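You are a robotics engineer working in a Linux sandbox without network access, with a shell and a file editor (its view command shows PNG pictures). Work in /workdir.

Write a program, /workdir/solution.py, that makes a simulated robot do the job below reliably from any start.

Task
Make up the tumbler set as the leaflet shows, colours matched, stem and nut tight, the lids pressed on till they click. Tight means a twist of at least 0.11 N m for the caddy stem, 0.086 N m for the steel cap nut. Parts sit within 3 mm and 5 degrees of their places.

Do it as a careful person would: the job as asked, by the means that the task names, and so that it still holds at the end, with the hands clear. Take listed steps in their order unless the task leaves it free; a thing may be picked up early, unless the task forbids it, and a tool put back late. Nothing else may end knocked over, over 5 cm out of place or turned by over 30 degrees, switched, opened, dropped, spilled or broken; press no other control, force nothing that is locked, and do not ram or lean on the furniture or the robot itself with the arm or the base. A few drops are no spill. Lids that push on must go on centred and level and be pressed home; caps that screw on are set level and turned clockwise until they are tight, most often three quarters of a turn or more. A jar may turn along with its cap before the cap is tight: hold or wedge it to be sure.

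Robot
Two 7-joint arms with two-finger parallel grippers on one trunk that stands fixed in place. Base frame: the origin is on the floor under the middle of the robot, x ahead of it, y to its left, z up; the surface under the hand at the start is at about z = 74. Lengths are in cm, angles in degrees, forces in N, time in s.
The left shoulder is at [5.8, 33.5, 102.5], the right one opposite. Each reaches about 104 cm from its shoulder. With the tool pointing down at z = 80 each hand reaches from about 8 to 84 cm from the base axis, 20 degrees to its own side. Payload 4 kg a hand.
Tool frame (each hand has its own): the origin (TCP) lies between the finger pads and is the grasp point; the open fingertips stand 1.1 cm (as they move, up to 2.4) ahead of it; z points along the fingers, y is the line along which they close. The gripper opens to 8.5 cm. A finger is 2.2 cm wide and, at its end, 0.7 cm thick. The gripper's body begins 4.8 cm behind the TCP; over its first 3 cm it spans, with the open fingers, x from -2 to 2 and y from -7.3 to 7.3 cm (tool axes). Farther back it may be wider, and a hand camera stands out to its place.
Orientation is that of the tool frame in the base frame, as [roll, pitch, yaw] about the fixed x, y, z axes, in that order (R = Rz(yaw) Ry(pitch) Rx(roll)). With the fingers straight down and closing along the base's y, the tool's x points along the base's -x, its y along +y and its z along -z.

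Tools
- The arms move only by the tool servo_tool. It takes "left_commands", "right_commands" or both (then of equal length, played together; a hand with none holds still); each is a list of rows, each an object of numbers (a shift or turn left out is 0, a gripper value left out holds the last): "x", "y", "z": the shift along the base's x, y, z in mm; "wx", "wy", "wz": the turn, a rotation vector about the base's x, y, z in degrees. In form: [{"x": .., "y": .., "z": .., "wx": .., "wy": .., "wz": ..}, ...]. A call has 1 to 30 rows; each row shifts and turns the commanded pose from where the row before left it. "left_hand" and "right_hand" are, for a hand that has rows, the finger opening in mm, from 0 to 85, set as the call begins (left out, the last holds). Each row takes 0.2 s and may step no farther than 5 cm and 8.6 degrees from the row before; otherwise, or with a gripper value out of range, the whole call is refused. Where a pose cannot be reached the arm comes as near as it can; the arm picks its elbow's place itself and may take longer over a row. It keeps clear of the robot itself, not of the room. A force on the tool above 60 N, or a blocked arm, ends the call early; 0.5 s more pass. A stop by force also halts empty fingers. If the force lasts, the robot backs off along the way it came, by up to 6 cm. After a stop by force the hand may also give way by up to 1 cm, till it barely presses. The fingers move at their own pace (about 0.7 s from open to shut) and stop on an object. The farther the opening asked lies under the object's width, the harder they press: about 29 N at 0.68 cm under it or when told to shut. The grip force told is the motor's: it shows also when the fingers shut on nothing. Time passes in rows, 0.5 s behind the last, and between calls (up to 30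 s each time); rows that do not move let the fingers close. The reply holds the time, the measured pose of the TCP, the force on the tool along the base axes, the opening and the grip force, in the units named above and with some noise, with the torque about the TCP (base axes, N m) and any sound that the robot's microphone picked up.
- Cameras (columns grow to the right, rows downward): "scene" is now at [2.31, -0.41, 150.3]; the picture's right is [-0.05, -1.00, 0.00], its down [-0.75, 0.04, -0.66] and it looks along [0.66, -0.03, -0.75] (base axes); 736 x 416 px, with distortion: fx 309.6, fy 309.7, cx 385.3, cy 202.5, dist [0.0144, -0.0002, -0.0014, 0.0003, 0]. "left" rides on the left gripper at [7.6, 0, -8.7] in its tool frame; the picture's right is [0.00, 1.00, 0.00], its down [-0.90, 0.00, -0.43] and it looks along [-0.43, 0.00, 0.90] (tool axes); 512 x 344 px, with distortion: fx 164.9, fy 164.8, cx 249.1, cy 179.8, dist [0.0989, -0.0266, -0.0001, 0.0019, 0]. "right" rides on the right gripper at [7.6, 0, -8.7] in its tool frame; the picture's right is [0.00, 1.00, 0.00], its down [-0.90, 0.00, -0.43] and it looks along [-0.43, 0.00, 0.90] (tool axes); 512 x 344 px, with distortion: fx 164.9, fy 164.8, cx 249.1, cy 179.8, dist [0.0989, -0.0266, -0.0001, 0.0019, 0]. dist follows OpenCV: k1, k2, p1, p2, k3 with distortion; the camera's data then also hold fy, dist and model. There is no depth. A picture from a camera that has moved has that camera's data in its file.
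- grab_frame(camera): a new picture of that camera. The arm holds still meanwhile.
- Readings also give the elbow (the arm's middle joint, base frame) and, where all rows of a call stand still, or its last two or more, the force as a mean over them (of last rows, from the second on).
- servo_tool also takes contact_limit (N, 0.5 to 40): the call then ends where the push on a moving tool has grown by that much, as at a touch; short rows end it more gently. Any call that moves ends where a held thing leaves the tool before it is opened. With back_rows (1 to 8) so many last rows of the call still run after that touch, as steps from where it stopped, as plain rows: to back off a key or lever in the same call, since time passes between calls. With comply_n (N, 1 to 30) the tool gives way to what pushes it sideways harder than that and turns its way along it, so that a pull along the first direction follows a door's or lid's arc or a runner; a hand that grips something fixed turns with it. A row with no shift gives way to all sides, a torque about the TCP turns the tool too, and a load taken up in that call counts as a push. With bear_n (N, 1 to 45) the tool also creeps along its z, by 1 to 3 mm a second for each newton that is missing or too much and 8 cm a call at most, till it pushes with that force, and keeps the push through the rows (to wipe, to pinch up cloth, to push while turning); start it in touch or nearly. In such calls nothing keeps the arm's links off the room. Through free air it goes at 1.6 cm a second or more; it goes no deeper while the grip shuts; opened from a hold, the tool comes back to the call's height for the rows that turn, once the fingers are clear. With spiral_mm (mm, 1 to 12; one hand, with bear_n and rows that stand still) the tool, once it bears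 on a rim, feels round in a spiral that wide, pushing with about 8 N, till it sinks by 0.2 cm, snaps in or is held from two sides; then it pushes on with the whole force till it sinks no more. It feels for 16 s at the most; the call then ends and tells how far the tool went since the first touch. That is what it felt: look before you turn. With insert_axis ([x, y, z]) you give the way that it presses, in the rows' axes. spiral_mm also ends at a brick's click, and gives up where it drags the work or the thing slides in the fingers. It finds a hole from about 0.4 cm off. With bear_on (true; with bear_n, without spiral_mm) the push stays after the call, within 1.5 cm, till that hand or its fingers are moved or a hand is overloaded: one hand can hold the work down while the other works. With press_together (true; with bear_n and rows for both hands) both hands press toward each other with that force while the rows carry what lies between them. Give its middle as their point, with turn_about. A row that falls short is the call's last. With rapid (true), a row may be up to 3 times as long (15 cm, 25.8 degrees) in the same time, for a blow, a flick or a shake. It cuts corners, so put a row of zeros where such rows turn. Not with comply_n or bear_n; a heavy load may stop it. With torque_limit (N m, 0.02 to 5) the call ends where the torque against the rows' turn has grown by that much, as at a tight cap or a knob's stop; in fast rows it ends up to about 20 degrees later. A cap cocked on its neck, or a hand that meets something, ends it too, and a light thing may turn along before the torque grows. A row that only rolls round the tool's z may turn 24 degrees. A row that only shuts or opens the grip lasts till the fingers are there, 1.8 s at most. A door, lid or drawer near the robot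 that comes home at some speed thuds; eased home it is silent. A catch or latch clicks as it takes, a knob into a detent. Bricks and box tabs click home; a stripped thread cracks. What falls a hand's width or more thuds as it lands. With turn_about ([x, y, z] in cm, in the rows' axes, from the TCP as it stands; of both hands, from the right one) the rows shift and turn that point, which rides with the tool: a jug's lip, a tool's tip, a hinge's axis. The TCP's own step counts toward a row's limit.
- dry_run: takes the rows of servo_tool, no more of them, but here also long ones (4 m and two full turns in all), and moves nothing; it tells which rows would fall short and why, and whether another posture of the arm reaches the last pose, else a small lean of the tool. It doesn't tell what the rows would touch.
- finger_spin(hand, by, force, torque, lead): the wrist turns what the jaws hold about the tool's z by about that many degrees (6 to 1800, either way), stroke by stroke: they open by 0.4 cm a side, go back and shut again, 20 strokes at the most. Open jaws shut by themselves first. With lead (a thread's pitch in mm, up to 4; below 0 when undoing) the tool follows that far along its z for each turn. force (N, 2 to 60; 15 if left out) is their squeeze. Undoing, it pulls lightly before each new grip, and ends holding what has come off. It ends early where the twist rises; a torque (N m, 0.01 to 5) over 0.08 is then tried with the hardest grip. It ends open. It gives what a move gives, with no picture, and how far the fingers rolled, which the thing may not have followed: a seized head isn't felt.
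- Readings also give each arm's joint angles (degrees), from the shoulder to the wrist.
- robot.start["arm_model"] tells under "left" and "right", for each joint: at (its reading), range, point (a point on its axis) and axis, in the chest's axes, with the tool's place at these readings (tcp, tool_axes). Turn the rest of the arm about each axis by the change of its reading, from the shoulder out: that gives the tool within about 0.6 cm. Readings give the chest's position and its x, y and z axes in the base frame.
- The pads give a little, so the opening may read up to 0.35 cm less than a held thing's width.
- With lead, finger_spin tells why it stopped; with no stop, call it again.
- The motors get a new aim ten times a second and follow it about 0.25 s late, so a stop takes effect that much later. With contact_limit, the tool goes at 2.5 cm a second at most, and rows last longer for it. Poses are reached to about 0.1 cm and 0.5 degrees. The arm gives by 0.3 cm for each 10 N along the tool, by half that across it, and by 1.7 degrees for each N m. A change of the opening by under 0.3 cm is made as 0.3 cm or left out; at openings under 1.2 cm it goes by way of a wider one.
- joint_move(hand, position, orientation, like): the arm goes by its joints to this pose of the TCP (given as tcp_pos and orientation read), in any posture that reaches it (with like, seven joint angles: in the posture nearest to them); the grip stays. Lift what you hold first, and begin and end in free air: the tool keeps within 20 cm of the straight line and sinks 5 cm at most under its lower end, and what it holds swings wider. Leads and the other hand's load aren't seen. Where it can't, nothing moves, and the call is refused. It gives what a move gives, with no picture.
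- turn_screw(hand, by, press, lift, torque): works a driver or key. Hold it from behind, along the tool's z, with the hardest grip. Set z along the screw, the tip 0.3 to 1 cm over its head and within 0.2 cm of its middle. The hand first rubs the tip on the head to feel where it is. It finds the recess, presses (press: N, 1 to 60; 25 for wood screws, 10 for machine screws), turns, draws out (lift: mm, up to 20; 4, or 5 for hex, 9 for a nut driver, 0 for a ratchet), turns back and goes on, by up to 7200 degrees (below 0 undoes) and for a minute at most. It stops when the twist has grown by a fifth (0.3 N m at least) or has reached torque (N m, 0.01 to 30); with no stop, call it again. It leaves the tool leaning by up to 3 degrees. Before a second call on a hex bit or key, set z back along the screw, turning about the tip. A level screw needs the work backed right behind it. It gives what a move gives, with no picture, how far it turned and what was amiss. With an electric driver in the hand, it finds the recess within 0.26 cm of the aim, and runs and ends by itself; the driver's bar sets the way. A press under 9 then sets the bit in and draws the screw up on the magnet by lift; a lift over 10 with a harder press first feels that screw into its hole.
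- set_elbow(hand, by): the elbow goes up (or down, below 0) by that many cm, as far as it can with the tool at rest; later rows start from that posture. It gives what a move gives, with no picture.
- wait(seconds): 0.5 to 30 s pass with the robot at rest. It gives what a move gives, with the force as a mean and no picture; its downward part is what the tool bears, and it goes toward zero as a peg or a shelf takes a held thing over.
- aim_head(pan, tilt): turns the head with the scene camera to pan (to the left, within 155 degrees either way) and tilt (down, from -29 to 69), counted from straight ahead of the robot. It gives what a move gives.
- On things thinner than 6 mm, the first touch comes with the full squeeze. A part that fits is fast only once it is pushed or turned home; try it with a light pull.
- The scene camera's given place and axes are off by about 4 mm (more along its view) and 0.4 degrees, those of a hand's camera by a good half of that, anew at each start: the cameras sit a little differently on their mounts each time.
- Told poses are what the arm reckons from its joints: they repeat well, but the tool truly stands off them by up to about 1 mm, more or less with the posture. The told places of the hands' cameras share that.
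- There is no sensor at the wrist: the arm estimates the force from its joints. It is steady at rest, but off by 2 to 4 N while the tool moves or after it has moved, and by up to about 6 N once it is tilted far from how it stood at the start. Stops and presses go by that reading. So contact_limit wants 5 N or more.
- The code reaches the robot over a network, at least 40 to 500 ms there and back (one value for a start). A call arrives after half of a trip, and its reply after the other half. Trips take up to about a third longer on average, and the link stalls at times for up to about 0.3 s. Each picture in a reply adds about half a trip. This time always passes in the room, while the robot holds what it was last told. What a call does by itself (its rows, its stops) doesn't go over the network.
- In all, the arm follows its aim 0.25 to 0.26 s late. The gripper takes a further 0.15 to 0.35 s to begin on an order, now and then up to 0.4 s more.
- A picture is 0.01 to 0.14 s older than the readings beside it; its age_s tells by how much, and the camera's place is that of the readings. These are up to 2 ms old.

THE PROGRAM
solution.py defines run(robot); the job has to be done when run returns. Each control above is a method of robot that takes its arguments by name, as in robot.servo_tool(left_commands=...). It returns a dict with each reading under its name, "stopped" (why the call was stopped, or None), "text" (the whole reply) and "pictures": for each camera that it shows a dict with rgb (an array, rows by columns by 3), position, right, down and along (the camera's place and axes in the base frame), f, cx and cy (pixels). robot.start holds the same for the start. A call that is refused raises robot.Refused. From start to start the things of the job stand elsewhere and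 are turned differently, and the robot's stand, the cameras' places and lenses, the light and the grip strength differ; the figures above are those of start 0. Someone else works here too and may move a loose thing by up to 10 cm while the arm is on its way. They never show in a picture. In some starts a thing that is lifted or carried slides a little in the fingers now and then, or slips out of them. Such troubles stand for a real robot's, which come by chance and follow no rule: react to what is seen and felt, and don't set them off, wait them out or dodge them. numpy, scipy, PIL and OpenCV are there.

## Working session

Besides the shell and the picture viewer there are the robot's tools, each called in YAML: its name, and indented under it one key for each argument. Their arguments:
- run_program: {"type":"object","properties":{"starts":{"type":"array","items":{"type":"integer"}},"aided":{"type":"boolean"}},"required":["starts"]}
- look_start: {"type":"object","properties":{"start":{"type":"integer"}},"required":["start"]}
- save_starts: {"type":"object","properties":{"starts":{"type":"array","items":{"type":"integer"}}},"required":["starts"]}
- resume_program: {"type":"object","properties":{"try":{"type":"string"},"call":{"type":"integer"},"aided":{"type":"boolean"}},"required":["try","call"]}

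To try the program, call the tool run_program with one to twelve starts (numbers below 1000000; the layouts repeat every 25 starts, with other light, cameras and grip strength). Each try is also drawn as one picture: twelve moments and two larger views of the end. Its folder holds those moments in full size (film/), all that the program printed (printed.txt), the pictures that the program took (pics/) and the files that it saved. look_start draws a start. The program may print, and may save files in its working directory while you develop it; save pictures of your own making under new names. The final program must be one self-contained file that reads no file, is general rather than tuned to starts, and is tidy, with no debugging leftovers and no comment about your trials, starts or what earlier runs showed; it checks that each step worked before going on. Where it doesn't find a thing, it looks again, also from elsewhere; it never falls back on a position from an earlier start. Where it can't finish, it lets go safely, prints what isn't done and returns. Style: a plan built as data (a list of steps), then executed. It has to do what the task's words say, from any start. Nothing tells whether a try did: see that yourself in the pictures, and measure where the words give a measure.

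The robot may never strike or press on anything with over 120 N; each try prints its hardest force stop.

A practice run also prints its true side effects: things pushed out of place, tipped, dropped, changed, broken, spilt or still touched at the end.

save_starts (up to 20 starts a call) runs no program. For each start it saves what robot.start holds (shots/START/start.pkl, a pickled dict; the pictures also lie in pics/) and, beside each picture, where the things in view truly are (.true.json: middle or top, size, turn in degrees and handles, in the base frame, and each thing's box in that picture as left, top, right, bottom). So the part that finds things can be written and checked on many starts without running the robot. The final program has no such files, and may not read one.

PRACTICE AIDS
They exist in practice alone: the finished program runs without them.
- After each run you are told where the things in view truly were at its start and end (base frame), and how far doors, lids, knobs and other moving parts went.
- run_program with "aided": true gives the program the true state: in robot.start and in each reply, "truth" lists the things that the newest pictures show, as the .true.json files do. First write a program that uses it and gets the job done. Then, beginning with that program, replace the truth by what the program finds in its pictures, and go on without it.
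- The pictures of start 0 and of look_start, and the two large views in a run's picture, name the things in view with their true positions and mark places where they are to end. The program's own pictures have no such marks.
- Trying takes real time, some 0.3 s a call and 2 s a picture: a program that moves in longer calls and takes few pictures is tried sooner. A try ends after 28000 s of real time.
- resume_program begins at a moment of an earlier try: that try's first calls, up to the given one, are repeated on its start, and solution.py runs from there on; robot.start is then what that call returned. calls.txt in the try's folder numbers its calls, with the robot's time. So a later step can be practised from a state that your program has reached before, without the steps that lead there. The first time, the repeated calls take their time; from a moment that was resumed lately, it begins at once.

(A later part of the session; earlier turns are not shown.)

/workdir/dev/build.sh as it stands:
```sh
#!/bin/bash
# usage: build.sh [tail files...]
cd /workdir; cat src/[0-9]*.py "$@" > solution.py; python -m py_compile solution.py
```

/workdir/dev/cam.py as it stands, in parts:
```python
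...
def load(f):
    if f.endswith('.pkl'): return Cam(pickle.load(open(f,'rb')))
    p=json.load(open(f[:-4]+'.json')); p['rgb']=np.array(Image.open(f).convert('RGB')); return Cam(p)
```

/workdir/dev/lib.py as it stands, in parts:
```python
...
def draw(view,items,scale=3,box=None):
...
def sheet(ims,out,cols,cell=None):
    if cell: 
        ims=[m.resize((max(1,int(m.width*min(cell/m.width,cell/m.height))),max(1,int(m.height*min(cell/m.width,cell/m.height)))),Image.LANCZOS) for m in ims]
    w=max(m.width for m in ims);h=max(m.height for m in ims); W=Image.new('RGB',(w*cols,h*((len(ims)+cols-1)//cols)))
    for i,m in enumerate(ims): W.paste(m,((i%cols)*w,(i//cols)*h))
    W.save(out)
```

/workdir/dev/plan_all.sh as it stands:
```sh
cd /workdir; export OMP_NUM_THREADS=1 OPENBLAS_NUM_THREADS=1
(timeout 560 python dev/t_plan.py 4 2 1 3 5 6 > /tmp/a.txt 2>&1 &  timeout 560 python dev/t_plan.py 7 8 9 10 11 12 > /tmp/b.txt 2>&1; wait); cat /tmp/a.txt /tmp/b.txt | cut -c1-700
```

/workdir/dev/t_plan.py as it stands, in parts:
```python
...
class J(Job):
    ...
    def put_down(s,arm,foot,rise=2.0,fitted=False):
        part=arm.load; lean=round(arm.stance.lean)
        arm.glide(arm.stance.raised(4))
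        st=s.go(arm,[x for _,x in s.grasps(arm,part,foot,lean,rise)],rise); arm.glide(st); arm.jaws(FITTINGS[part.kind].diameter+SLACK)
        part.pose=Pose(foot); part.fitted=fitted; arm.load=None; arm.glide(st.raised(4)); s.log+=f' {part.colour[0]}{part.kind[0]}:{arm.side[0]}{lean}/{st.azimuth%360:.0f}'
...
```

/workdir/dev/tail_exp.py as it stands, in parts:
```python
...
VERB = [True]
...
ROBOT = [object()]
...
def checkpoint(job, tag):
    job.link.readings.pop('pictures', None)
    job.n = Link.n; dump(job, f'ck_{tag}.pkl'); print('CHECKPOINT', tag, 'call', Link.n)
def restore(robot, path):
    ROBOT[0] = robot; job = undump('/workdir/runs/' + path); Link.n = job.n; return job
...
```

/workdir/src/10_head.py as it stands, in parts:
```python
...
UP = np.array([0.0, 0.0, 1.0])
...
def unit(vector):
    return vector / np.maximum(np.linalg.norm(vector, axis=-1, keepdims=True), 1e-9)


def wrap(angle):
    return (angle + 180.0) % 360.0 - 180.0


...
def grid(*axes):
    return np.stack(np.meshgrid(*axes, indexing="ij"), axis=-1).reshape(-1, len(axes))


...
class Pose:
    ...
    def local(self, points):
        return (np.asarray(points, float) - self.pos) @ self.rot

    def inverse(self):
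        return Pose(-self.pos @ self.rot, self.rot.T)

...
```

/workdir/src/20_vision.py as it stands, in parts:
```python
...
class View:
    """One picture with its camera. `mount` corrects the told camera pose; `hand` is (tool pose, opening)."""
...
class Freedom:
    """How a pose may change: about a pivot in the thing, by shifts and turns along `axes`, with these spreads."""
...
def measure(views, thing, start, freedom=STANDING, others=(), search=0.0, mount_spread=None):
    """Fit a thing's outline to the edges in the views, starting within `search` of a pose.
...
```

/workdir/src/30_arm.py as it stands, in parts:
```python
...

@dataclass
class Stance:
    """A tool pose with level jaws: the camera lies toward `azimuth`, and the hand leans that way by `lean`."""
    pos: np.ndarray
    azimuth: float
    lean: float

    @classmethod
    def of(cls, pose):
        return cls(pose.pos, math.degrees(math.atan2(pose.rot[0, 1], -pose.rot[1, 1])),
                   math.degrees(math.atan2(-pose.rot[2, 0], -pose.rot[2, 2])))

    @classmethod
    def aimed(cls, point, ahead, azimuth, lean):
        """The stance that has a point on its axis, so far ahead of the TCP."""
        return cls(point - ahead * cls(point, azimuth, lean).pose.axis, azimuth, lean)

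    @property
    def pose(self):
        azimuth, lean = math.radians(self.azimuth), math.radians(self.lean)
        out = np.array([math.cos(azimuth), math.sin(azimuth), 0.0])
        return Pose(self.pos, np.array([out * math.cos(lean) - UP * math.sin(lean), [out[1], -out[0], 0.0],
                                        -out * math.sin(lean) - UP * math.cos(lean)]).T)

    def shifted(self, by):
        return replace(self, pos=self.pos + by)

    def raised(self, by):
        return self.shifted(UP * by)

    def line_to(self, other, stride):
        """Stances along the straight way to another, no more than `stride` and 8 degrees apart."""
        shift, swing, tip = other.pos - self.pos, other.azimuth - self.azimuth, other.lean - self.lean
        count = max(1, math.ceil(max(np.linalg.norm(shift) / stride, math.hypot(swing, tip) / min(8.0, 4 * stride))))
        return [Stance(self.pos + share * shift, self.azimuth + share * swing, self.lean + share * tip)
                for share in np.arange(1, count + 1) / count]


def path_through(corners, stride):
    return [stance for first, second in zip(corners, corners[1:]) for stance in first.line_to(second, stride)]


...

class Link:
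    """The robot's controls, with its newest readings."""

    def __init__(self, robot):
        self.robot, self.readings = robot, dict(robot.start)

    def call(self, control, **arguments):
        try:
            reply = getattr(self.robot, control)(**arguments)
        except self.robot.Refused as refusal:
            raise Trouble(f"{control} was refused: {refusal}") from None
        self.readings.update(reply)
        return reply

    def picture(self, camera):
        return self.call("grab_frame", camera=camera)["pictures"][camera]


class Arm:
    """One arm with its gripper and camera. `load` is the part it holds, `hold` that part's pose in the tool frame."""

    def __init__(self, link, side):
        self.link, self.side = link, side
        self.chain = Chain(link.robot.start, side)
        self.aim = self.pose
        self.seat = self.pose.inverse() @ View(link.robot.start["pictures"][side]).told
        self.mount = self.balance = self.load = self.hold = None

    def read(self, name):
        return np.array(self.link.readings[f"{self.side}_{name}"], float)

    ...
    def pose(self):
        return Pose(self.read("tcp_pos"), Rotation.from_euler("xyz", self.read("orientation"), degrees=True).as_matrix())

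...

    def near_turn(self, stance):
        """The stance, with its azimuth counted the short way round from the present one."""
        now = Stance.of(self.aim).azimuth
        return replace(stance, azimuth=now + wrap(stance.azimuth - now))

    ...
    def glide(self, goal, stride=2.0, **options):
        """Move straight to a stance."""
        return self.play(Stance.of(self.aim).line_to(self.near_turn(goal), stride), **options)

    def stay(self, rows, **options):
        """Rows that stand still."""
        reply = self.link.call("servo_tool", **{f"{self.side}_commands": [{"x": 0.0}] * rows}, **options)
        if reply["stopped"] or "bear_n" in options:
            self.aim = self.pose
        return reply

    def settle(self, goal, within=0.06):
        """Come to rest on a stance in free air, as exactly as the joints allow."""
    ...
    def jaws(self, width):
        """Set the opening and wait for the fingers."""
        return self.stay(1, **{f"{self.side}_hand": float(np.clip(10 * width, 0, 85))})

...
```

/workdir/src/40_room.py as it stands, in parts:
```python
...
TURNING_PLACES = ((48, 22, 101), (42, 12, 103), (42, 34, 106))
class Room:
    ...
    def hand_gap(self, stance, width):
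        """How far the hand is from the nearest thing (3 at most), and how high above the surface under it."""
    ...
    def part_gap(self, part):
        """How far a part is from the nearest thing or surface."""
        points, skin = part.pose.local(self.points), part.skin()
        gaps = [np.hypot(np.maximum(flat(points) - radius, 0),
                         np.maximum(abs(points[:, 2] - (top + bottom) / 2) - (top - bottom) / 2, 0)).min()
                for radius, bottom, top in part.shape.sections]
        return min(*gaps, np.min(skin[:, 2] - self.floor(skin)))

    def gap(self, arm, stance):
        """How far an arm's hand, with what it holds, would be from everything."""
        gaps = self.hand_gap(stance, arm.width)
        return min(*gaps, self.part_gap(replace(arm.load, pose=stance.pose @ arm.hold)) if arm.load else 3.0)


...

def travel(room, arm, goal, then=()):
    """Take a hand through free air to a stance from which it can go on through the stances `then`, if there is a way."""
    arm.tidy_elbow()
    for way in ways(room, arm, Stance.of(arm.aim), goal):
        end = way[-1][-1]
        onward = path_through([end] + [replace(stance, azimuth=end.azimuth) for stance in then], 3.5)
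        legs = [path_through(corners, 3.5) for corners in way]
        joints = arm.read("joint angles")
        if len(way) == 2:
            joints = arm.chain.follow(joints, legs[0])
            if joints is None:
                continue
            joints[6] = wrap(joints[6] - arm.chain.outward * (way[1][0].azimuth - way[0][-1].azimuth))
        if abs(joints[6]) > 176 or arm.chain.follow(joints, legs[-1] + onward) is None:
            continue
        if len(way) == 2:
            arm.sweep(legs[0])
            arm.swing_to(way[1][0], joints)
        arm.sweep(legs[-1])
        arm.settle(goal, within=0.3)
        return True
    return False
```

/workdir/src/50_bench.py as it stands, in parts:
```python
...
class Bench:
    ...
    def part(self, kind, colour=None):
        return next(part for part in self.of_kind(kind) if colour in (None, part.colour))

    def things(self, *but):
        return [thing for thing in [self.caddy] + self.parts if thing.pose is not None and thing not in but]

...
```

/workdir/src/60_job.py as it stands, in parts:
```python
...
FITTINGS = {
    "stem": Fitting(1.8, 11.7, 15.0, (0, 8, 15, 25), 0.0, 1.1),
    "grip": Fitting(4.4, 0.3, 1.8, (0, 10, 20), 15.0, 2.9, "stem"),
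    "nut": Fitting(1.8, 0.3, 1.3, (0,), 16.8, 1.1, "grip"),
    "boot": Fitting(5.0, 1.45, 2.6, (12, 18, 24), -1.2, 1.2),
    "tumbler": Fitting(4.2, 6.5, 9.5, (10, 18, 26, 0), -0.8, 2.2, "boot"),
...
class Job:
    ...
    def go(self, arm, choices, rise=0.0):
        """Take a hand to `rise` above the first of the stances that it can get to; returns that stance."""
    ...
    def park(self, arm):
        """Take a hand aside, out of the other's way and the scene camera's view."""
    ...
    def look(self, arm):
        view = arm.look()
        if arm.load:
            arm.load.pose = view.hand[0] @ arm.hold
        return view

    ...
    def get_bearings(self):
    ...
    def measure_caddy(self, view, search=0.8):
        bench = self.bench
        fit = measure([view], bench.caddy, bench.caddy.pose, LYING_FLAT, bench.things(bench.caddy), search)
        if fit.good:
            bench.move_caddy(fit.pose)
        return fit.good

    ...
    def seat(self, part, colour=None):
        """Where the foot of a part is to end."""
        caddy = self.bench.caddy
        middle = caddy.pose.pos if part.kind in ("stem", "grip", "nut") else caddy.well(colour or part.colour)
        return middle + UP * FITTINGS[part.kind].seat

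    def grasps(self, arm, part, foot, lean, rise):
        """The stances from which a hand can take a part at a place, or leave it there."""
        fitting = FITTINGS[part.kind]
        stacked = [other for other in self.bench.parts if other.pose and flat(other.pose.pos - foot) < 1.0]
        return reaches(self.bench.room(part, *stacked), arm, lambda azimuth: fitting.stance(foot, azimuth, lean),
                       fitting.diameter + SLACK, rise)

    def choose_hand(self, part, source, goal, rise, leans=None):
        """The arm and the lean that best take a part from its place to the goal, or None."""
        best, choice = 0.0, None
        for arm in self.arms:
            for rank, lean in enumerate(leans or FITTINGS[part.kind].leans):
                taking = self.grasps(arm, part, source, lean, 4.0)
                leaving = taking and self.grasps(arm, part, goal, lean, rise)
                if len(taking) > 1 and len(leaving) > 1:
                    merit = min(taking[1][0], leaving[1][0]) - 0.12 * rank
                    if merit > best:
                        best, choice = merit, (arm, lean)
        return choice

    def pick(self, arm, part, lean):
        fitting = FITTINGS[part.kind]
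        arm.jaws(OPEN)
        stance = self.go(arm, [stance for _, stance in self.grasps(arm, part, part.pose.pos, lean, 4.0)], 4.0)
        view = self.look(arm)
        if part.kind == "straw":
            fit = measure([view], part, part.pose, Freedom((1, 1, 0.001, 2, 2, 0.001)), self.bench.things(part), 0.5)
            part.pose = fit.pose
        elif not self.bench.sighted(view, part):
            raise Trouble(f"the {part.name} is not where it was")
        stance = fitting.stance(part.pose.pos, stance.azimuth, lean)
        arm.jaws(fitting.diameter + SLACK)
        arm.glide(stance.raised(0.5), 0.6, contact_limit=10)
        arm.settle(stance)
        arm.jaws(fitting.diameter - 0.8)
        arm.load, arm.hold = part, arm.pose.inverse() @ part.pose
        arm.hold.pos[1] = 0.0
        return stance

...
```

```bash
cd /workdir && python - <<'E'
p='/workdir/src/40_room.py'; s=open(p).read()
a=s.index("    def gap(self, arm, stance):"); b=s.index("def travel(")
s=s[:a]+'''    def gap(self, hand, stance):
        """How far a hand, with what it holds, would be from everything."""
        gaps = self.hand_gap(stance, hand.width)
        return min(*gaps, self.part_gap(replace(hand.load, pose=stance.pose @ hand.hold)) if hand.load else 3.0)

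    def free(self, hand, corners):
        """Whether a way keeps within reach and well clear, or at least as clear as its ends are."""
        margin = min(1.8, self.gap(hand, corners[0]) - 0.15, self.gap(hand, corners[-1]) - 0.15)
        ease = min(0.0, hand.chain.ease(corners[0]) - 0.1)
        return margin > 0 and all(hand.chain.ease(stance) >= ease and self.gap(hand, stance) >= margin
                                  for stance in path_through(corners, 1.5))

    def way_out(self, hand, stance, place=TURNING_PLACES[0]):
        """The corners of a free way from a stance to a place near the robot, with the hand upright there; or None."""
        home = Stance(np.array(place, float) * [1, hand.chain.outward, 1], stance.azimuth, 0.0)
        inward = unit((hand.chain.shoulder - stance.pos) * [1, 1, 0])
        headroom = max(rise for rise in range(9) if rise == 0 or hand.chain.ease(stance.raised(rise)) > 0)
        for rise, back in sorted(grid([0, 3, 7, 12, 18, 25], [0, 4, 10, 20]).tolist(), key=sum):
            for lean in (stance.lean, 0.0):
                corner = Stance(stance.pos + UP * rise + inward * back, stance.azimuth, lean)
                corners = [stance, stance.raised(min(rise, headroom)), corner, home]
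                if hand.chain.ease(corner) > 0 and self.free(hand, corners):
                    return corners
        return None

    def ways(self, hand, start, goal):
        """Free ways between two stances, the simplest first.

        A way is one list of corners, or two: to a place near the robot, and on from there once the wrist has rolled.
        """
        goal = replace(goal, azimuth=start.azimuth + wrap(goal.azimuth - start.azimuth))
        if abs(goal.azimuth - start.azimuth) < 100:
            heights = max(start.pos[2], goal.pos[2]) + np.array([0, 3, 7, 12])
            for corners in [[start, goal]] + [[start, start.raised(height - start.pos[2]),
                                               goal.raised(height - goal.pos[2]), goal] for height in heights]:
                if self.free(hand, corners):
                    yield [corners]
                    break
        for place in TURNING_PLACES:
            out, back = self.way_out(hand, start, place), self.way_out(hand, goal, place)
            if out and back and all(self.gap(hand, replace(out[-1], azimuth=way)) > 1.8 for way in range(0, 360, 20)):
                yield [out, back[::-1]]


'''+s[b:]
s=s.replace("for way in ways(room, arm, Stance.of(arm.aim), goal):","for way in room.ways(arm.hand, Stance.of(arm.aim), goal):").replace("abs(joints[6]) > 176","abs(joints[6]) > 172")
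s=s.replace("        if abs(joints[6]) > 172 or arm.chain.follow","        if len(way) == 2 and abs(joints[6]) > 172 or arm.chain.follow")
open(p,'w').write(s)
p='/workdir/src/30_arm.py'; s=open(p).read()
s=s.replace('''class Link:''','''@dataclass
class Hand:
    """A gripper at an opening; `load` is the part that it holds, and `hold` that part's pose in the tool frame."""
    chain: Chain
    width: float
    load: Part = None
    hold: Pose = None


class Link:''')
s=s.replace('''    """One arm with its gripper and camera. `load` is the part it holds, `hold` that part's pose in the tool frame."""''','''    """One arm with its gripper and camera."""''')
s=s.replace('''    def near_turn(self''','''    @property
    def hand(self):
        return Hand(self.chain, self.width, self.load, self.hold)

    def near_turn(self''')
s=s.replace('''        count = max(1, math.ceil(max(np.linalg.norm(shift) / stride, math.hypot(swing, tip) / min(8.0, 4 * stride))))''','''        count = max(1, math.ceil(max(np.linalg.norm(shift) / stride, math.hypot(swing, tip) / min(8.0, 4 * stride))))''')
open(p,'w').write(s)
p='/workdir/src/60_job.py'; s=open(p).read()
a=s.index("    def choose_hand("); b=s.index("    def pick(")
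s=s[:a]+'''    def with_way_out(self, arm, part, foot, grasps, rise):
        """Those of the best grasps from which there is a free way for the hand with the part in it."""
        room = self.bench.room(part)
        for _, stance in grasps[:8]:
            hand = Hand(arm.chain, FITTINGS[part.kind].diameter, part, stance.pose.inverse() @ Pose(foot))
            if room.way_out(hand, stance.raised(rise)):
                yield stance

    def choose_hand(self, part, source, goal, rise, leans=None):
        """The arm and the lean that best take a part from one place to another, or None."""
        choices = []
        for arm in self.arms:
            for rank, lean in enumerate(leans or FITTINGS[part.kind].leans):
                taking = self.grasps(arm, part, source, lean, 4.0)
                leaving = taking and self.grasps(arm, part, goal, lean, rise)
                if len(taking) > 1 and len(leaving) > 1:
                    choices.append((0.12 * rank - min(taking[1][0], leaving[1][0]), arm, lean, taking, leaving))
        for _, arm, lean, taking, leaving in sorted(choices, key=lambda choice: choice[0]):
            if any(self.with_way_out(arm, part, source, taking, 4.0)) and any(
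                    self.with_way_out(arm, part, goal, leaving, rise)):
                return arm, lean
        return None

    def go_over(self, arm, part, foot, lean, rise):
        """Take a hand to `rise` above the stance from which it takes a part at a place, or leaves it there."""
        return self.go(arm, self.with_way_out(arm, part, foot, self.grasps(arm, part, foot, lean, rise), rise), rise)

'''+s[b:]
s=s.replace("stance = self.go(arm, [stance for _, stance in self.grasps(arm, part, part.pose.pos, lean, 4.0)], 4.0)","stance = self.go_over(arm, part, part.pose.pos, lean, 4.0)")
open(p,'w').write(s)
p='/workdir/dev/t_plan.py'; s=open(p).read()
s=s.replace("st=s.go(arm,[x for _,x in s.grasps(arm,part,foot,lean,rise)],rise)","st=s.go_over(arm,part,foot,lean,rise)")
open(p,'w').write(s)
E
bash dev/plan_all.sh
```

```text
4  ws:r8/190 bg:r0/180 sn:r0/180 pb:l18/40 gb:r18/320 ob:l18/220 tb:l18/130 pt:l26/60 gt:l0/170* gt:r18/310 ot:l18/220 tt:l18/140 pl:l15/50 gl:r8/330 ol:r8/200 tl:r8/170 ss:r10/210 ss:r20/280 ss:r20/210 ss:r20/170 calls 370 clock 671 cpu 16
2  ws:r8/190 bg:r0/180 sn:r20/230* sn:l0/180 pb:l18/50 gb:r12/260 ob:l18/230 tb:l18/140 pt:l26/60 gt:r18/310 ot:l18/220 tt:l18/140 pl:r8/80 gl:r22/300 ol:r0/190 tl:r8/170 ss:r10/210 ss:r20/280 ss:r30/220 ss:r20/170 calls 370 clock 668 cpu 16
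1  ws:r15/200 bg:r0/180 sn:r0/180 pb:l24/60 gb:r18/310 ob:r24/220 tb:l18/130 pt:l26/60 gt:l10/160* gt:r18/310 ot:l18/220 tt:l18/140 pl:r0/10 gl:r8/320 ol:r8/200 tl:r8/170 ss:r10/250 ss:r20/280 ss:r20/210 ss:r20/170 calls 374 clock 679 cpu 17
3  ws:r15/200 bg:r20/200 sn:r0/180 pb:l24/50 gb:r18/320 ob:l18/230 tb:l0/230* tb:l18/140 pt:l18/50 gt:l0/170* gt:r26/300 ot:l18/230 tt:l18/140 pl:l22/60 gl:r8/320 ol:r22/220 tl:r15/180 ss:l40/70 ss:r20/280 ss:r20/210 ss:r20/170 calls 393 clock 717 cpu 17
5  ws:r15/200 bg:r0/180 sn:r0/180 pb:l24/60 gb:r24/310 ob:l18/220 tb:l24/130 pt:l26/60 gt:l0/170* gt:r18/310 ot:l18/220 tt:l18/130 pl:r0/70 gl:r8/330 ol:r8/200 tl:r8/160 ss:r10/210 ss:r20/280 ss:r20/210 ss:r20/160 calls 377 clock 685 cpu 15
6  ws:r15/200 bg:r0/180 sn:r0/180 pb:l24/60 gb:r24/310 ob:l18/220 tb:l18/130 pt:l26/70 gt:l0/170* gt:r18/310 ot:l18/220 tt:l18/130 pl:r0/70 gl:r22/310 ol:r8/200 tl:r8/160 ss:r10/210 ss:r20/280 ss:r20/210 ss:r20/160 calls 371 clock 672 cpu 15
7  ws:r25/210 bg:r0/180 sn:r0/180 pb:l24/70 gb:r24/320 ob:l24/180 tb:l18/140 pt:l26/80 gt:r18/320 ot:l26/180 tt:l18/130 pl:r8/70 gl:r8/340 ol:r8/200 tl:r8/160 ss:r10/210 ss:r20/290 ss:r20/210 ss:r20/170 calls 366 clock 657 cpu 14
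8  ws:r15/200 bg:r0/180 sn:r0/180 pb:l24/70 gb:r24/320 ob:r24/230 tb:l24/130 pt:l26/70 gt:l0/150* gt:r18/300 ot:l26/170 tt:l26/140 pl:r8/60 gl:r8/330 ol:r15/210 tl:r8/150 ss:r10/210 ss:r20/290 ss:r20/210 ss:r20/150 calls 371 clock 676 cpu 16
9  ws:r15/200 bg:r0/180 sn:r20/110* sn:r0/180 pb:l24/60 gb:r24/290 ob:l18/230 tb:l18/140 pt:l18/50 gt:l0/170* gt:r26/300 ot:l18/230 tt:l18/140 pl:l22/60 gl:r0/350 ol:r0/190 tl:r0/170 ss:r-10/40 ss:r20/280 ss:r30/220 ss:r20/170 calls 396 clock 714 cpu 17
10  ws:r15/200 bg:r0/180 sn:r0/180 pb:l24/60 gb:r24/310 ob:l18/220 tb:l18/150 pt:l26/60 gt:r26/300 ot:l18/220 tt:l18/130 pl:r0/10 gl:r0/170 ol:r8/200 tl:r8/160 ss:r10/210 ss:r20/280 ss:r20/210 ss:r20/160 calls 361 clock 660 cpu 16
11  ws:r8/190 bg:r10/190 sn:r0/180 pb:l18/40 gb:r18/310 ob:l18/220 tb:l12/200 pt:l18/50 gt:l0/170* gt:r18/310 ot:l18/220 tt:l18/140 pl:r0/190 gl:r8/310 ol:r8/200 tl:r8/170 ss:r10/210 ss:r20/280 ss:r20/210 ss:r20/170 calls 365 clock 652 cpu 16
12  ws:r15/200 bg:r0/180 sn:r0/180 pb:l24/50 gb:r24/310 ob:l24/190 tb:l18/140 pt:l18/50 gt:l10/160* gt:r26/300 ot:l18/230 tt:l18/140 pl:r0/80 gl:r15/300 ol:r8/200 tl:r8/170 ss:l40/70 ss:r20/280 ss:r20/210 ss:r20/170 calls 387 clock 700 cpu 16
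```

```bash
cd /workdir
cat > dev/e2.py <<'E'
def run(robot):
    ROBOT[0] = robot
    job = Job(robot); VERB[0] = 0
    job.get_bearings(); print([(p.name, p.pose and p.pose.pos.round(2).tolist()) for p in job.bench.parts], job.bench.caddy.pose.pos, [a.mount.pos for a in job.arms])
    checkpoint(job, 'near')
    VERB[0] = 1
    stem = job.bench.part('stem'); arm, lean = job.choose_hand(stem, stem.pose.pos, job.seat(stem), 3.0); print(arm.side, lean)
    st = job.pick(arm, stem, lean); print(stem.pose.pos, arm.hold.pos)
    job.look(arm); VERB[0] = 2
    arm.glide(st.raised(1), .3); arm.glide(st.raised(4), .5); arm.stay(2); job.look(arm)
    VERB[0] = 1
    st = job.go_over(arm, stem, job.seat(stem), lean, 1.8)
    job.look(arm)
    checkpoint(job, 'hover')
E
dev/build.sh dev/tail_exp.py dev/e2.py
```

```text
(no output)
```

run_program:
  starts: [4]

```text
start 4: the program ran to its end; ended at 125 s after 70 calls; force stops 0; side effects: tb stem is still touched; picture: runs/009_start4/film.png
truly, at the start (base frame, cm): tumbler caddy middle [67.6, 0.0, 75.6], turned -90.0 degrees; teal silicone boot middle [66.7, 38.4, 75.9], turned 71.0 degrees; teal tumbler middle [68.4, 25.5, 79.3], turned -90.0 degrees; steel straw middle [74.1, -17.6, 81.7], turned -94.0 degrees; orange silicone boot middle [53.4, 33.5, 75.9], turned -90.0 degrees; orange tumbler middle [76.1, 25.5, 79.3], turned -90.0 degrees; steel straw middle [73.7, -22.8, 81.7], turned -94.0 degrees; green silicone boot middle [60.9, 22.5, 75.9], turned -90.0 degrees; green tumbler middle [55.1, 40.6, 79.3], turned 6.0 degrees; steel straw middle [73.4, -28.0, 81.7], turned -94.0 degrees; purple silicone boot middle [53.5, 24.8, 75.9], turned 165.0 degrees; purple tumbler middle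 [74.9, 34.6, 79.3], turned 20.0 degrees; steel straw middle [73.0, -33.1, 81.7], turned -94.0 degrees; round caddy grip middle [57.5, -38.8, 75.5], turned 134.0 degrees; teal tumbler lid middle [65.7, -30.0, 75.4], turned 153.0 degrees; orange tumbler lid middle [61.0, -18.1, 75.4], turned -94.0 degrees
truly, at the end (base frame, cm): tumbler caddy middle [57.9, 0.0, 75.6], turned -90.0 degrees; teal silicone boot middle [66.7, 38.4, 75.9], turned 71.0 degrees; teal tumbler middle [68.4, 25.5, 79.3], turned -90.0 degrees; steel straw middle [74.1, -17.6, 81.7], turned -94.0 degrees; orange silicone boot middle [53.4, 33.5, 75.9], turned -90.0 degrees; orange tumbler middle [76.1, 25.5, 79.3], turned -90.0 degrees; steel straw middle [73.7, -22.8, 81.7], turned -94.0 degrees; green silicone boot middle [60.9, 22.5, 75.9], turned -90.0 degrees; green tumbler middle [55.1, 40.6, 79.3], turned 6.0 degrees; steel straw middle [73.4, -28.0, 81.7], turned -94.0 degrees; purple silicone boot middle [53.5, 24.8, 75.9], turned 165.0 degrees; purple tumbler middle [74.9, 34.6, 79.3], turned 20.0 degrees; steel straw middle [73.0, -33.1, 81.7], turned -94.0 degrees; round caddy grip middle [57.5, -38.8, 75.5], turned 134.0 degrees; teal tumbler lid middle [65.7, -30.0, 75.4], turned 153.0 degrees; orange tumbler lid middle [61.0, -18.1, 75.4], turned -94.0 degrees
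[('purple tumbler', [75.05, 34.44, 74.6]), ('green tumbler', [55.16, 40.49, 74.6]), ('orange tumbler', [76.18, 25.3, 74.6]), ('teal tumbler', [68.42, 25.34, 74.6]), ('purple boot', [53.55, 24.73, 74.6]), ('green boot', [60.96, 22.38, 74.6]), ('orange boot', [53.46, 33.43, 74.6]), ('teal boot', [66.8, 38.3, 74.6]), ('purple lid', [50.91, -27.4, 74.6]), ('green lid', [53.03, -17.48, 74.6]), ('orange lid', [61.06, -18.05, 74.6]), ('teal lid', [65.69, -29.9, 74.6]), ('stem', [72.53, -38.9, 74.6]), ('grip', [57.57, -38.76, 74.6]), ('holder', [73.41, -27.86, 74.6]), ('holder', [74.16, -17.45, 74.6]), ('holder', [73.77, -22.67, 74.6]), ('holder', [73.0, -33.05, 74.6]), ('straw', [73.41, -27.86, 74.6]), ('straw', [74.16, -17.45, 74.6]), ('straw', [73.77, -22.67, 74.6]), ('straw', [73.0, -33.05, 74.6]), ('nut', [64.8, -36.0, 74.6])] [57.89  0.07 76.2 ] [array([ 0.04, -0.28, -0.1 ]), array([-0.07,  0.05, -0.32])]
CHECKPOINT near call 51
right 8
52 96.6 servo r {'right_hand': 85.0} [41.95, -52.08, 103.94] F [0.6, -0.6, -0.9] T [0.03, 0.1, -0.23] w 8.53 0.0 
53 98.0 set_e l {'by': 3.9541333753431047} [63.09, 28.8, 100.08] F [1.4, -1.4, 2.3] T [0.2, 0.41, 0.0] w 8.53 0.0 
59 109.2 servo r {'right_hand': 36.0} [72.38, -38.85, 92.83] F [0.7, 0.6, 0.0] T [-0.1, 0.17, -0.13] w 3.57 0.0 
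60 111.5 servo r {'contact_limit': 10} [72.39, -38.96, 89.22] F [0.5, 1.1, 0.7] T [-0.19, 0.11, -0.09] w 3.57 0.1 
62 114.9 servo r {'right_hand': 10.0} [72.43, -38.91, 88.84] F [-0.2, 0.9, 0.9] T [-0.3, 0.03, -0.11] w 1.8 26.1 
[ 72.57 -38.97  74.6 ] [ 1.8   0.   14.13]
64 116.7 servo r {} [72.42, -38.9, 89.84] F [1.0, 0.7, -1.5] T [-0.09, 0.21, -0.28] w 1.8 26.1 
65 118.6 servo r {} [72.41, -38.92, 92.8] F [0.6, -0.4, -1.1] T [-0.06, 0.15, -0.47] w 1.8 25.9 
66 119.7 servo r {} [72.41, -38.9, 92.77] F [0.7, -0.3, -1.1] T [-0.07, 0.16, -0.46] w 1.8 25.8 
CHECKPOINT hover call 70
```

```bash
cd /workdir && cat >> dev/lib.py <<'E'
KINDS = ('Job', 'Bench', 'Arm', 'Link', 'Chain', 'Pose', 'Part', 'Caddy', 'Stance', 'View')
class _U(pickle.Unpickler):
    def persistent_load(self, n): return None if n == 'robot' else globals()[n]
def undump(name): return _U(open(name,'rb')).load()
def saved(f):
    d=undump(f); v=View(d['pic'],d['mount'],d['hand'],d['balance']); return v,d
E
cat > dev/show.py <<'E'
# usage: show.py out cols box(l,t,r,b) scale [raw] files...
import sys; sys.path.insert(0,'/workdir/dev')
from lib import *
out,cols,box,sc=sys.argv[1],int(sys.argv[2]),tuple(map(int,sys.argv[3].split(','))),int(sys.argv[4]); fs=sys.argv[5:]; raw=fs[0]=='raw'; ims=[]
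for f in fs[raw:]:
    v,d=saved(f); th=d['bench'].things()
    im=draw(v,[] if raw else [(t,t.pose,[o for o in th if o is not t]) for t in th],sc,box); ImageDraw.Draw(im).text((3,3),f[-22:],fill=(255,255,0)); ims.append(im)
sheet(ims,out,cols)
E
ls runs/009_start4/v*.pkl | tr '\n' ' '; python dev/show.py /tmp/a.png 4 190,70,310,290 3 runs/009_start4/v05[7-9].pkl runs/009_start4/v063.pkl runs/009_start4/v067.pkl runs/009_start4/v070.pkl
```

```text
runs/009_start4/v008.pkl runs/009_start4/v011.pkl runs/009_start4/v015.pkl runs/009_start4/v018.pkl runs/009_start4/v021.pkl runs/009_start4/v026.pkl runs/009_start4/v033.pkl runs/009_start4/v038.pkl runs/009_start4/v041.pkl runs/009_start4/v045.pkl runs/009_start4/v048.pkl runs/009_start4/v051.pkl runs/009_start4/v058.pkl runs/009_start4/v063.pkl runs/009_start4/v067.pkl runs/009_start4/v070.pkl 
```

View /tmp/a.png

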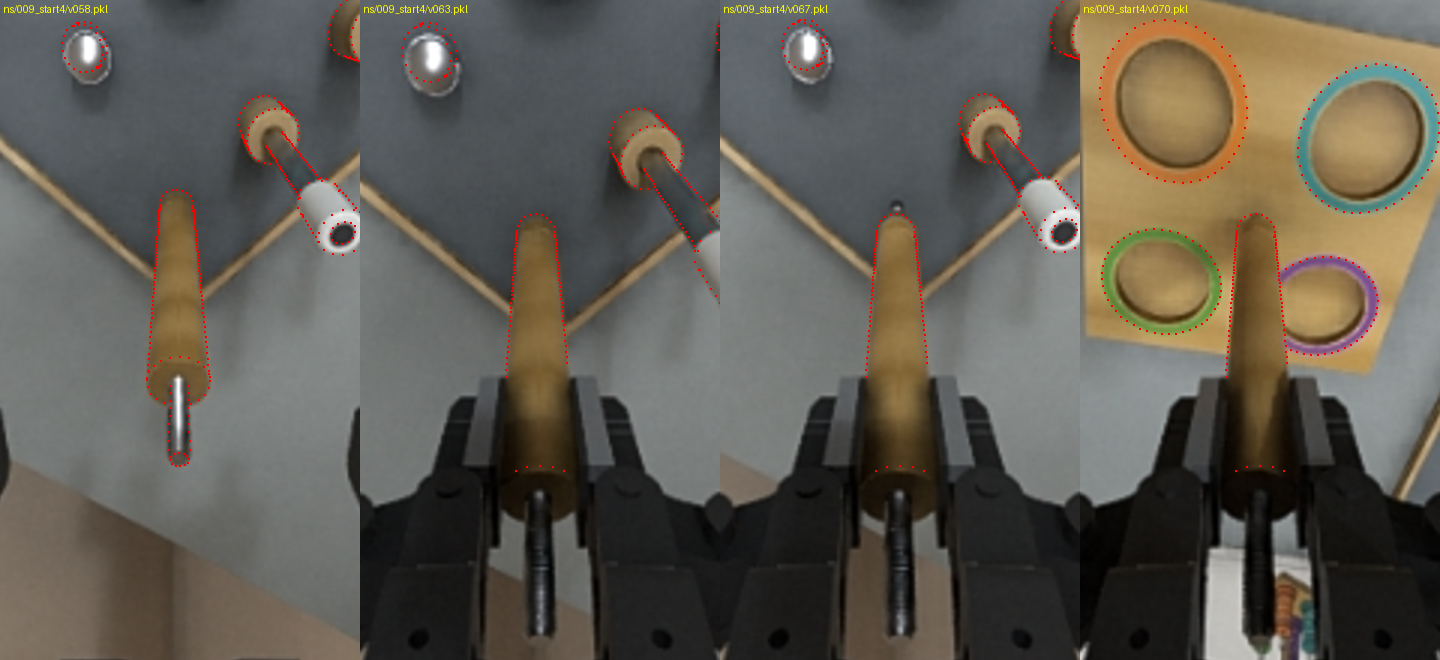

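```bash
cd /workdir && cat >> src/60_job.py <<'E'

    def measure_load(self, arm, view):
        """Measure how the held part sits between the pads."""
        part, tool = arm.load, view.hand[0]
        across = tool.rot[:, 1]
        axes = np.array([np.cross(across, part.pose.axis), across, part.pose.axis]).T
        pivot = UP * part.pose.local(tool.pos)[2]
        fit = measure([view], part, part.pose, Freedom((0.08, 0.03, 0.03, 0.5, 1.0, 0.001), axes, pivot))
        print("load", fit.support, fit.points, (fit.pose.pos - part.pose.pos) @ axes, fit.pose.tilt)
        part.pose, arm.hold = fit.pose, tool.inverse() @ fit.pose
E
cat > dev/e3.py <<'E'
def run(robot):
    job = restore(robot, '009_start4/ck_hover.pkl'); arm = job.arms[1]; b = job.bench; stem = b.part('stem'); VERB[0] = 2
    v = job.look(arm); job.measure_load(arm, v); print(job.measure_caddy(v), b.caddy.pose.pos)
    tool = Stance.of(v.hand[0]); st = tool.shifted(job.seat(stem) - stem.pose.pos); print('seat', st)
    arm.settle(st.raised(1.4))
    arm.glide(st.raised(-0.1), 0.2, contact_limit=6); arm.stay(3); job.look(arm)
    arm.stay(5, bear_n=8, insert_axis=[0, 0, -1]); job.look(arm)
    arm.jaws(3.0); job.look(arm)
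    stem.pose = Pose(job.seat(stem) + UP * (arm.pose.pos[2] - st.pos[2])); arm.load = None
    up = FITTINGS['stem'].stance(stem.pose.pos, 160, 0)
    arm.settle(up); job.look(arm)
    checkpoint(job, 'up')
    r = job.link.call('finger_spin', hand='right', by=360, force=15, torque=0.14, lead=1.25); print(r['text']); job.look(arm)
    r = job.link.call('finger_spin', hand='right', by=1080, force=15, torque=0.14, lead=1.25); job.look(arm)
E
dev/build.sh dev/tail_exp.py dev/e3.py
```

```text
(no output)
```

resume_program:
  try: "009_start4"
  call: 70

```text
start 4: the program ran to its end; ended at 262 s after 20 calls; force stops 0; side effects: none; picture: runs/010_start4/film.png
truly, at the start (base frame, cm): tumbler caddy middle [67.6, 0.0, 75.6], turned -90.0 degrees; teal silicone boot middle [66.7, 38.4, 75.9], turned 71.0 degrees; teal tumbler middle [68.4, 25.5, 79.3], turned -90.0 degrees; steel straw middle [74.1, -17.6, 81.7], turned -94.0 degrees; orange silicone boot middle [53.4, 33.5, 75.9], turned -90.0 degrees; orange tumbler middle [76.1, 25.5, 79.3], turned -90.0 degrees; steel straw middle [73.7, -22.8, 81.7], turned -94.0 degrees; green silicone boot middle [60.9, 22.5, 75.9], turned -90.0 degrees; green tumbler middle [55.1, 40.6, 79.3], turned 6.0 degrees; steel straw middle [73.4, -28.0, 81.7], turned -94.0 degrees; purple silicone boot middle [53.5, 24.8, 75.9], turned 165.0 degrees; purple tumbler middle [74.9, 34.6, 79.3], turned 20.0 degrees; steel straw middle [73.0, -33.1, 81.7], turned -94.0 degrees; round caddy grip middle [57.5, -38.8, 75.5], turned 134.0 degrees; teal tumbler lid middle [65.7, -30.0, 75.4], turned 153.0 degrees; orange tumbler lid middle [61.0, -18.1, 75.4], turned -94.0 degrees
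truly, at the end (base frame, cm): tumbler caddy middle [57.7, -0.6, 75.6], turned -119.0 degrees; teal silicone boot middle [66.7, 38.4, 75.9], turned 71.0 degrees; teal tumbler middle [68.4, 25.5, 79.3], turned -90.0 degrees; steel straw middle [74.1, -17.6, 81.7], turned -94.0 degrees; orange silicone boot middle [53.4, 33.5, 75.9], turned -90.0 degrees; orange tumbler middle [76.1, 25.5, 79.3], turned -90.0 degrees; steel straw middle [73.7, -22.8, 81.7], turned -94.0 degrees; green silicone boot middle [60.9, 22.5, 75.9], turned -90.0 degrees; green tumbler middle [55.1, 40.6, 79.3], turned 6.0 degrees; steel straw middle [73.4, -28.0, 81.7], turned -94.0 degrees; purple silicone boot middle [53.5, 24.8, 75.9], turned 165.0 degrees; purple tumbler middle [74.9, 34.6, 79.3], turned 20.0 degrees; steel straw middle [73.0, -33.1, 81.7], turned -94.0 degrees; round caddy grip middle [57.5, -38.8, 75.5], turned 134.0 degrees; teal tumbler lid middle [65.7, -30.0, 75.4], turned 153.0 degrees; orange tumbler lid middle [61.0, -18.1, 75.4], turned -94.0 degrees
he row's line, as far along as the tool got
75 132.2 servo r {} [57.74, -0.05, 90.84] F [0.7, -0.5, 1.7] T [0.11, 0.2, 0.15] w 1.8 26.0 
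77 134.2 servo r {'bear_n': 8, 'insert_axis': [0, 0, -1]} [57.73, -0.05, 90.83] F [1.2, -0.6, 7.2] T [0.08, 0.3, 0.13] w 1.8 26.6 
79 136.2 servo r {'right_hand': 30.0} [57.74, -0.05, 90.83] F [0.1, -0.6, 1.6] T [0.07, 0.25, 0.14] w 2.96 0.1 
81 139.1 servo r {} [57.89, 0.0, 90.25] F [0.9, -0.2, -1.2] T [-0.06, 0.04, -0.24] w 2.96 0.1 
82 145.8 servo r {} [57.85, 0.05, 90.57] F [-0.4, -0.1, 0.6] T [-0.14, -0.02, -0.09] w 2.96 0.1 
83 152.7 servo r {} [57.73, 0.12, 90.75] F [1.2, -0.7, -0.3] T [0.06, 0.2, -0.08] w 2.96 0.0 right hand out of reach, approached as far as the arm can: row 28 (row 28: joint 7 at its end (1 is at the shoulder); short by 0.2 cm and 4.0 degrees)
84 153.6 servo r {} [57.66, 0.08, 90.8] F [1.3, -0.3, -0.5] T [0.01, 0.26, -0.12] w 2.96 0.0 right hand out of reach, approached as far as the arm can: row 1 (row 1: joint 7 at its end (1 is at the shoulder); short by 0.1 cm and 6.0 degrees)
85 154.5 servo r {} [57.53, 0.17, 90.65] F [1.3, -0.7, -0.3] T [0.18, 0.16, 0.02] w 2.96 0.0 right hand out of reach, approached as far as the arm can: row 1 (row 1: joint 7 at its end (1 is at the shoulder); short by 0.2 cm and 5.0 degrees)
CHECKPOINT up call 86
87 200.4 finge r {'by': 360, 'force': 15, 'torque': 0.14, 'lead': 1.25} [57.67, -0.38, 89.63] F [-0.7, -0.7, 1.0] T [0.1, 0.06, -0.19] w 2.64 0.1 fingers rolled: 360.0|strokes: 4
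clock: 200.4
left_tcp_pos: [41.97, 52.06, 103.95]
left_orientation: [-179.8, -0.2, -135.0]
left_force: [0.3, -0.8, 0.1]
left_mean force: [0.3, -0.92, 0.12]
left_wrist_torque: [0.12, 0.0, 0.0]
left_width: 8.53
left_grasp_force: 0.1
left_joint angles: [-74.1, 31.0, -73.7, 89.4, 29.7, 82.2, 133.5]
left_elbow: [10.79, 53.58, 138.89]
right_tcp_pos: [57.67, -0.38, 89.63]
right_orientation: [179.6, -0.4, 1.4]
right_force: [-0.7, -0.7, 1.0]
right_mean force: [-0.2, -1.37, 0.88]
right_wrist_torque: [0.1, 0.06, -0.19]
right_width: 2.64
right_grasp_force: 0.1
right_joint angles: [48.7, 51.0, 37.4, 61.8, -28.7, 75.4, -13.9]
right_elbow: [28.29, -8.68, 128.6]
chest position: [-0.01, 0.0, 102.47]
chest axes: [[1.0, 0.0, 0.0], [0.0, 1.0, 0.0], [0.0, 0.0, 1.0]]
head pan, tilt: [3.1, 49.0]
fingers rolled: 360.0
strokes: 4
89 261.5 finge r {'by': 1080, 'force': 15, 'torque': 0.14, 'lead': 1.25} [57.63, -0.44, 89.41] F [0.4, -0.3, 0.3] T [-0.18, -0.01, -0.12] w 2.64 0.0 fingers rolled: 870.0|strokes: 6
```

```bash
cd /workdir; head -9 runs/010_start4/printed.txt | cut -c1-420; ls runs/010_start4/v*.pkl | tr '\n' ' '; python dev/show.py /tmp/a.png 4 170,50,330,270 2 runs/010_start4/v*.pkl
```

```text
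load 0.9101123595505618 89 [0.16 0.06 0.01] 0.4506848767208272
True [57.91  0.07 76.2 ]
seat Stance(pos=array([57.63, -0.09, 90.43]), azimuth=-170.19208322733712, lean=7.85324064908665)
72 126.9 servo r {} [57.48, -0.16, 91.8] F [0.7, -0.2, 2.3] T [-0.06, 0.49, -0.09] w 1.8 26.2 
73 128.4 servo r {} [57.65, -0.13, 91.81] F [0.0, -0.8, 1.8] T [-0.01, 0.25, -0.16] w 1.8 25.9 
74 130.9 servo r {'contact_limit': 6} [57.74, -0.05, 90.84] F [0.6, -0.3, 2.1] T [0.14, 0.21, 0.14] w 1.8 26.2 stopped in row 8 (right hand): the force on the tool changed by as much as was asked; the commanded pose now lies on the row's line, as far along as the tool got
75 132.2 servo r {} [57.74, -0.05, 90.84] F [0.7, -0.5, 1.7] T [0.11, 0.2, 0.15] w 1.8 26.0 
77 134.2 servo r {'bear_n': 8, 'insert_axis': [0, 0, -1]} [57.73, -0.05, 90.83] F [1.2, -0.6, 7.2] T [0.08, 0.3, 0.13] w 1.8 26.6 
79 136.2 servo r {'right_hand': 30.0} [57.74, -0.05, 90.83] F [0.1, -0.6, 1.6] T [0.07, 0.25, 0.14] w 2.96 0.1 
runs/010_start4/v071.pkl runs/010_start4/v076.pkl runs/010_start4/v078.pkl runs/010_start4/v080.pkl runs/010_start4/v086.pkl runs/010_start4/v088.pkl runs/010_start4/v090.pkl 
```

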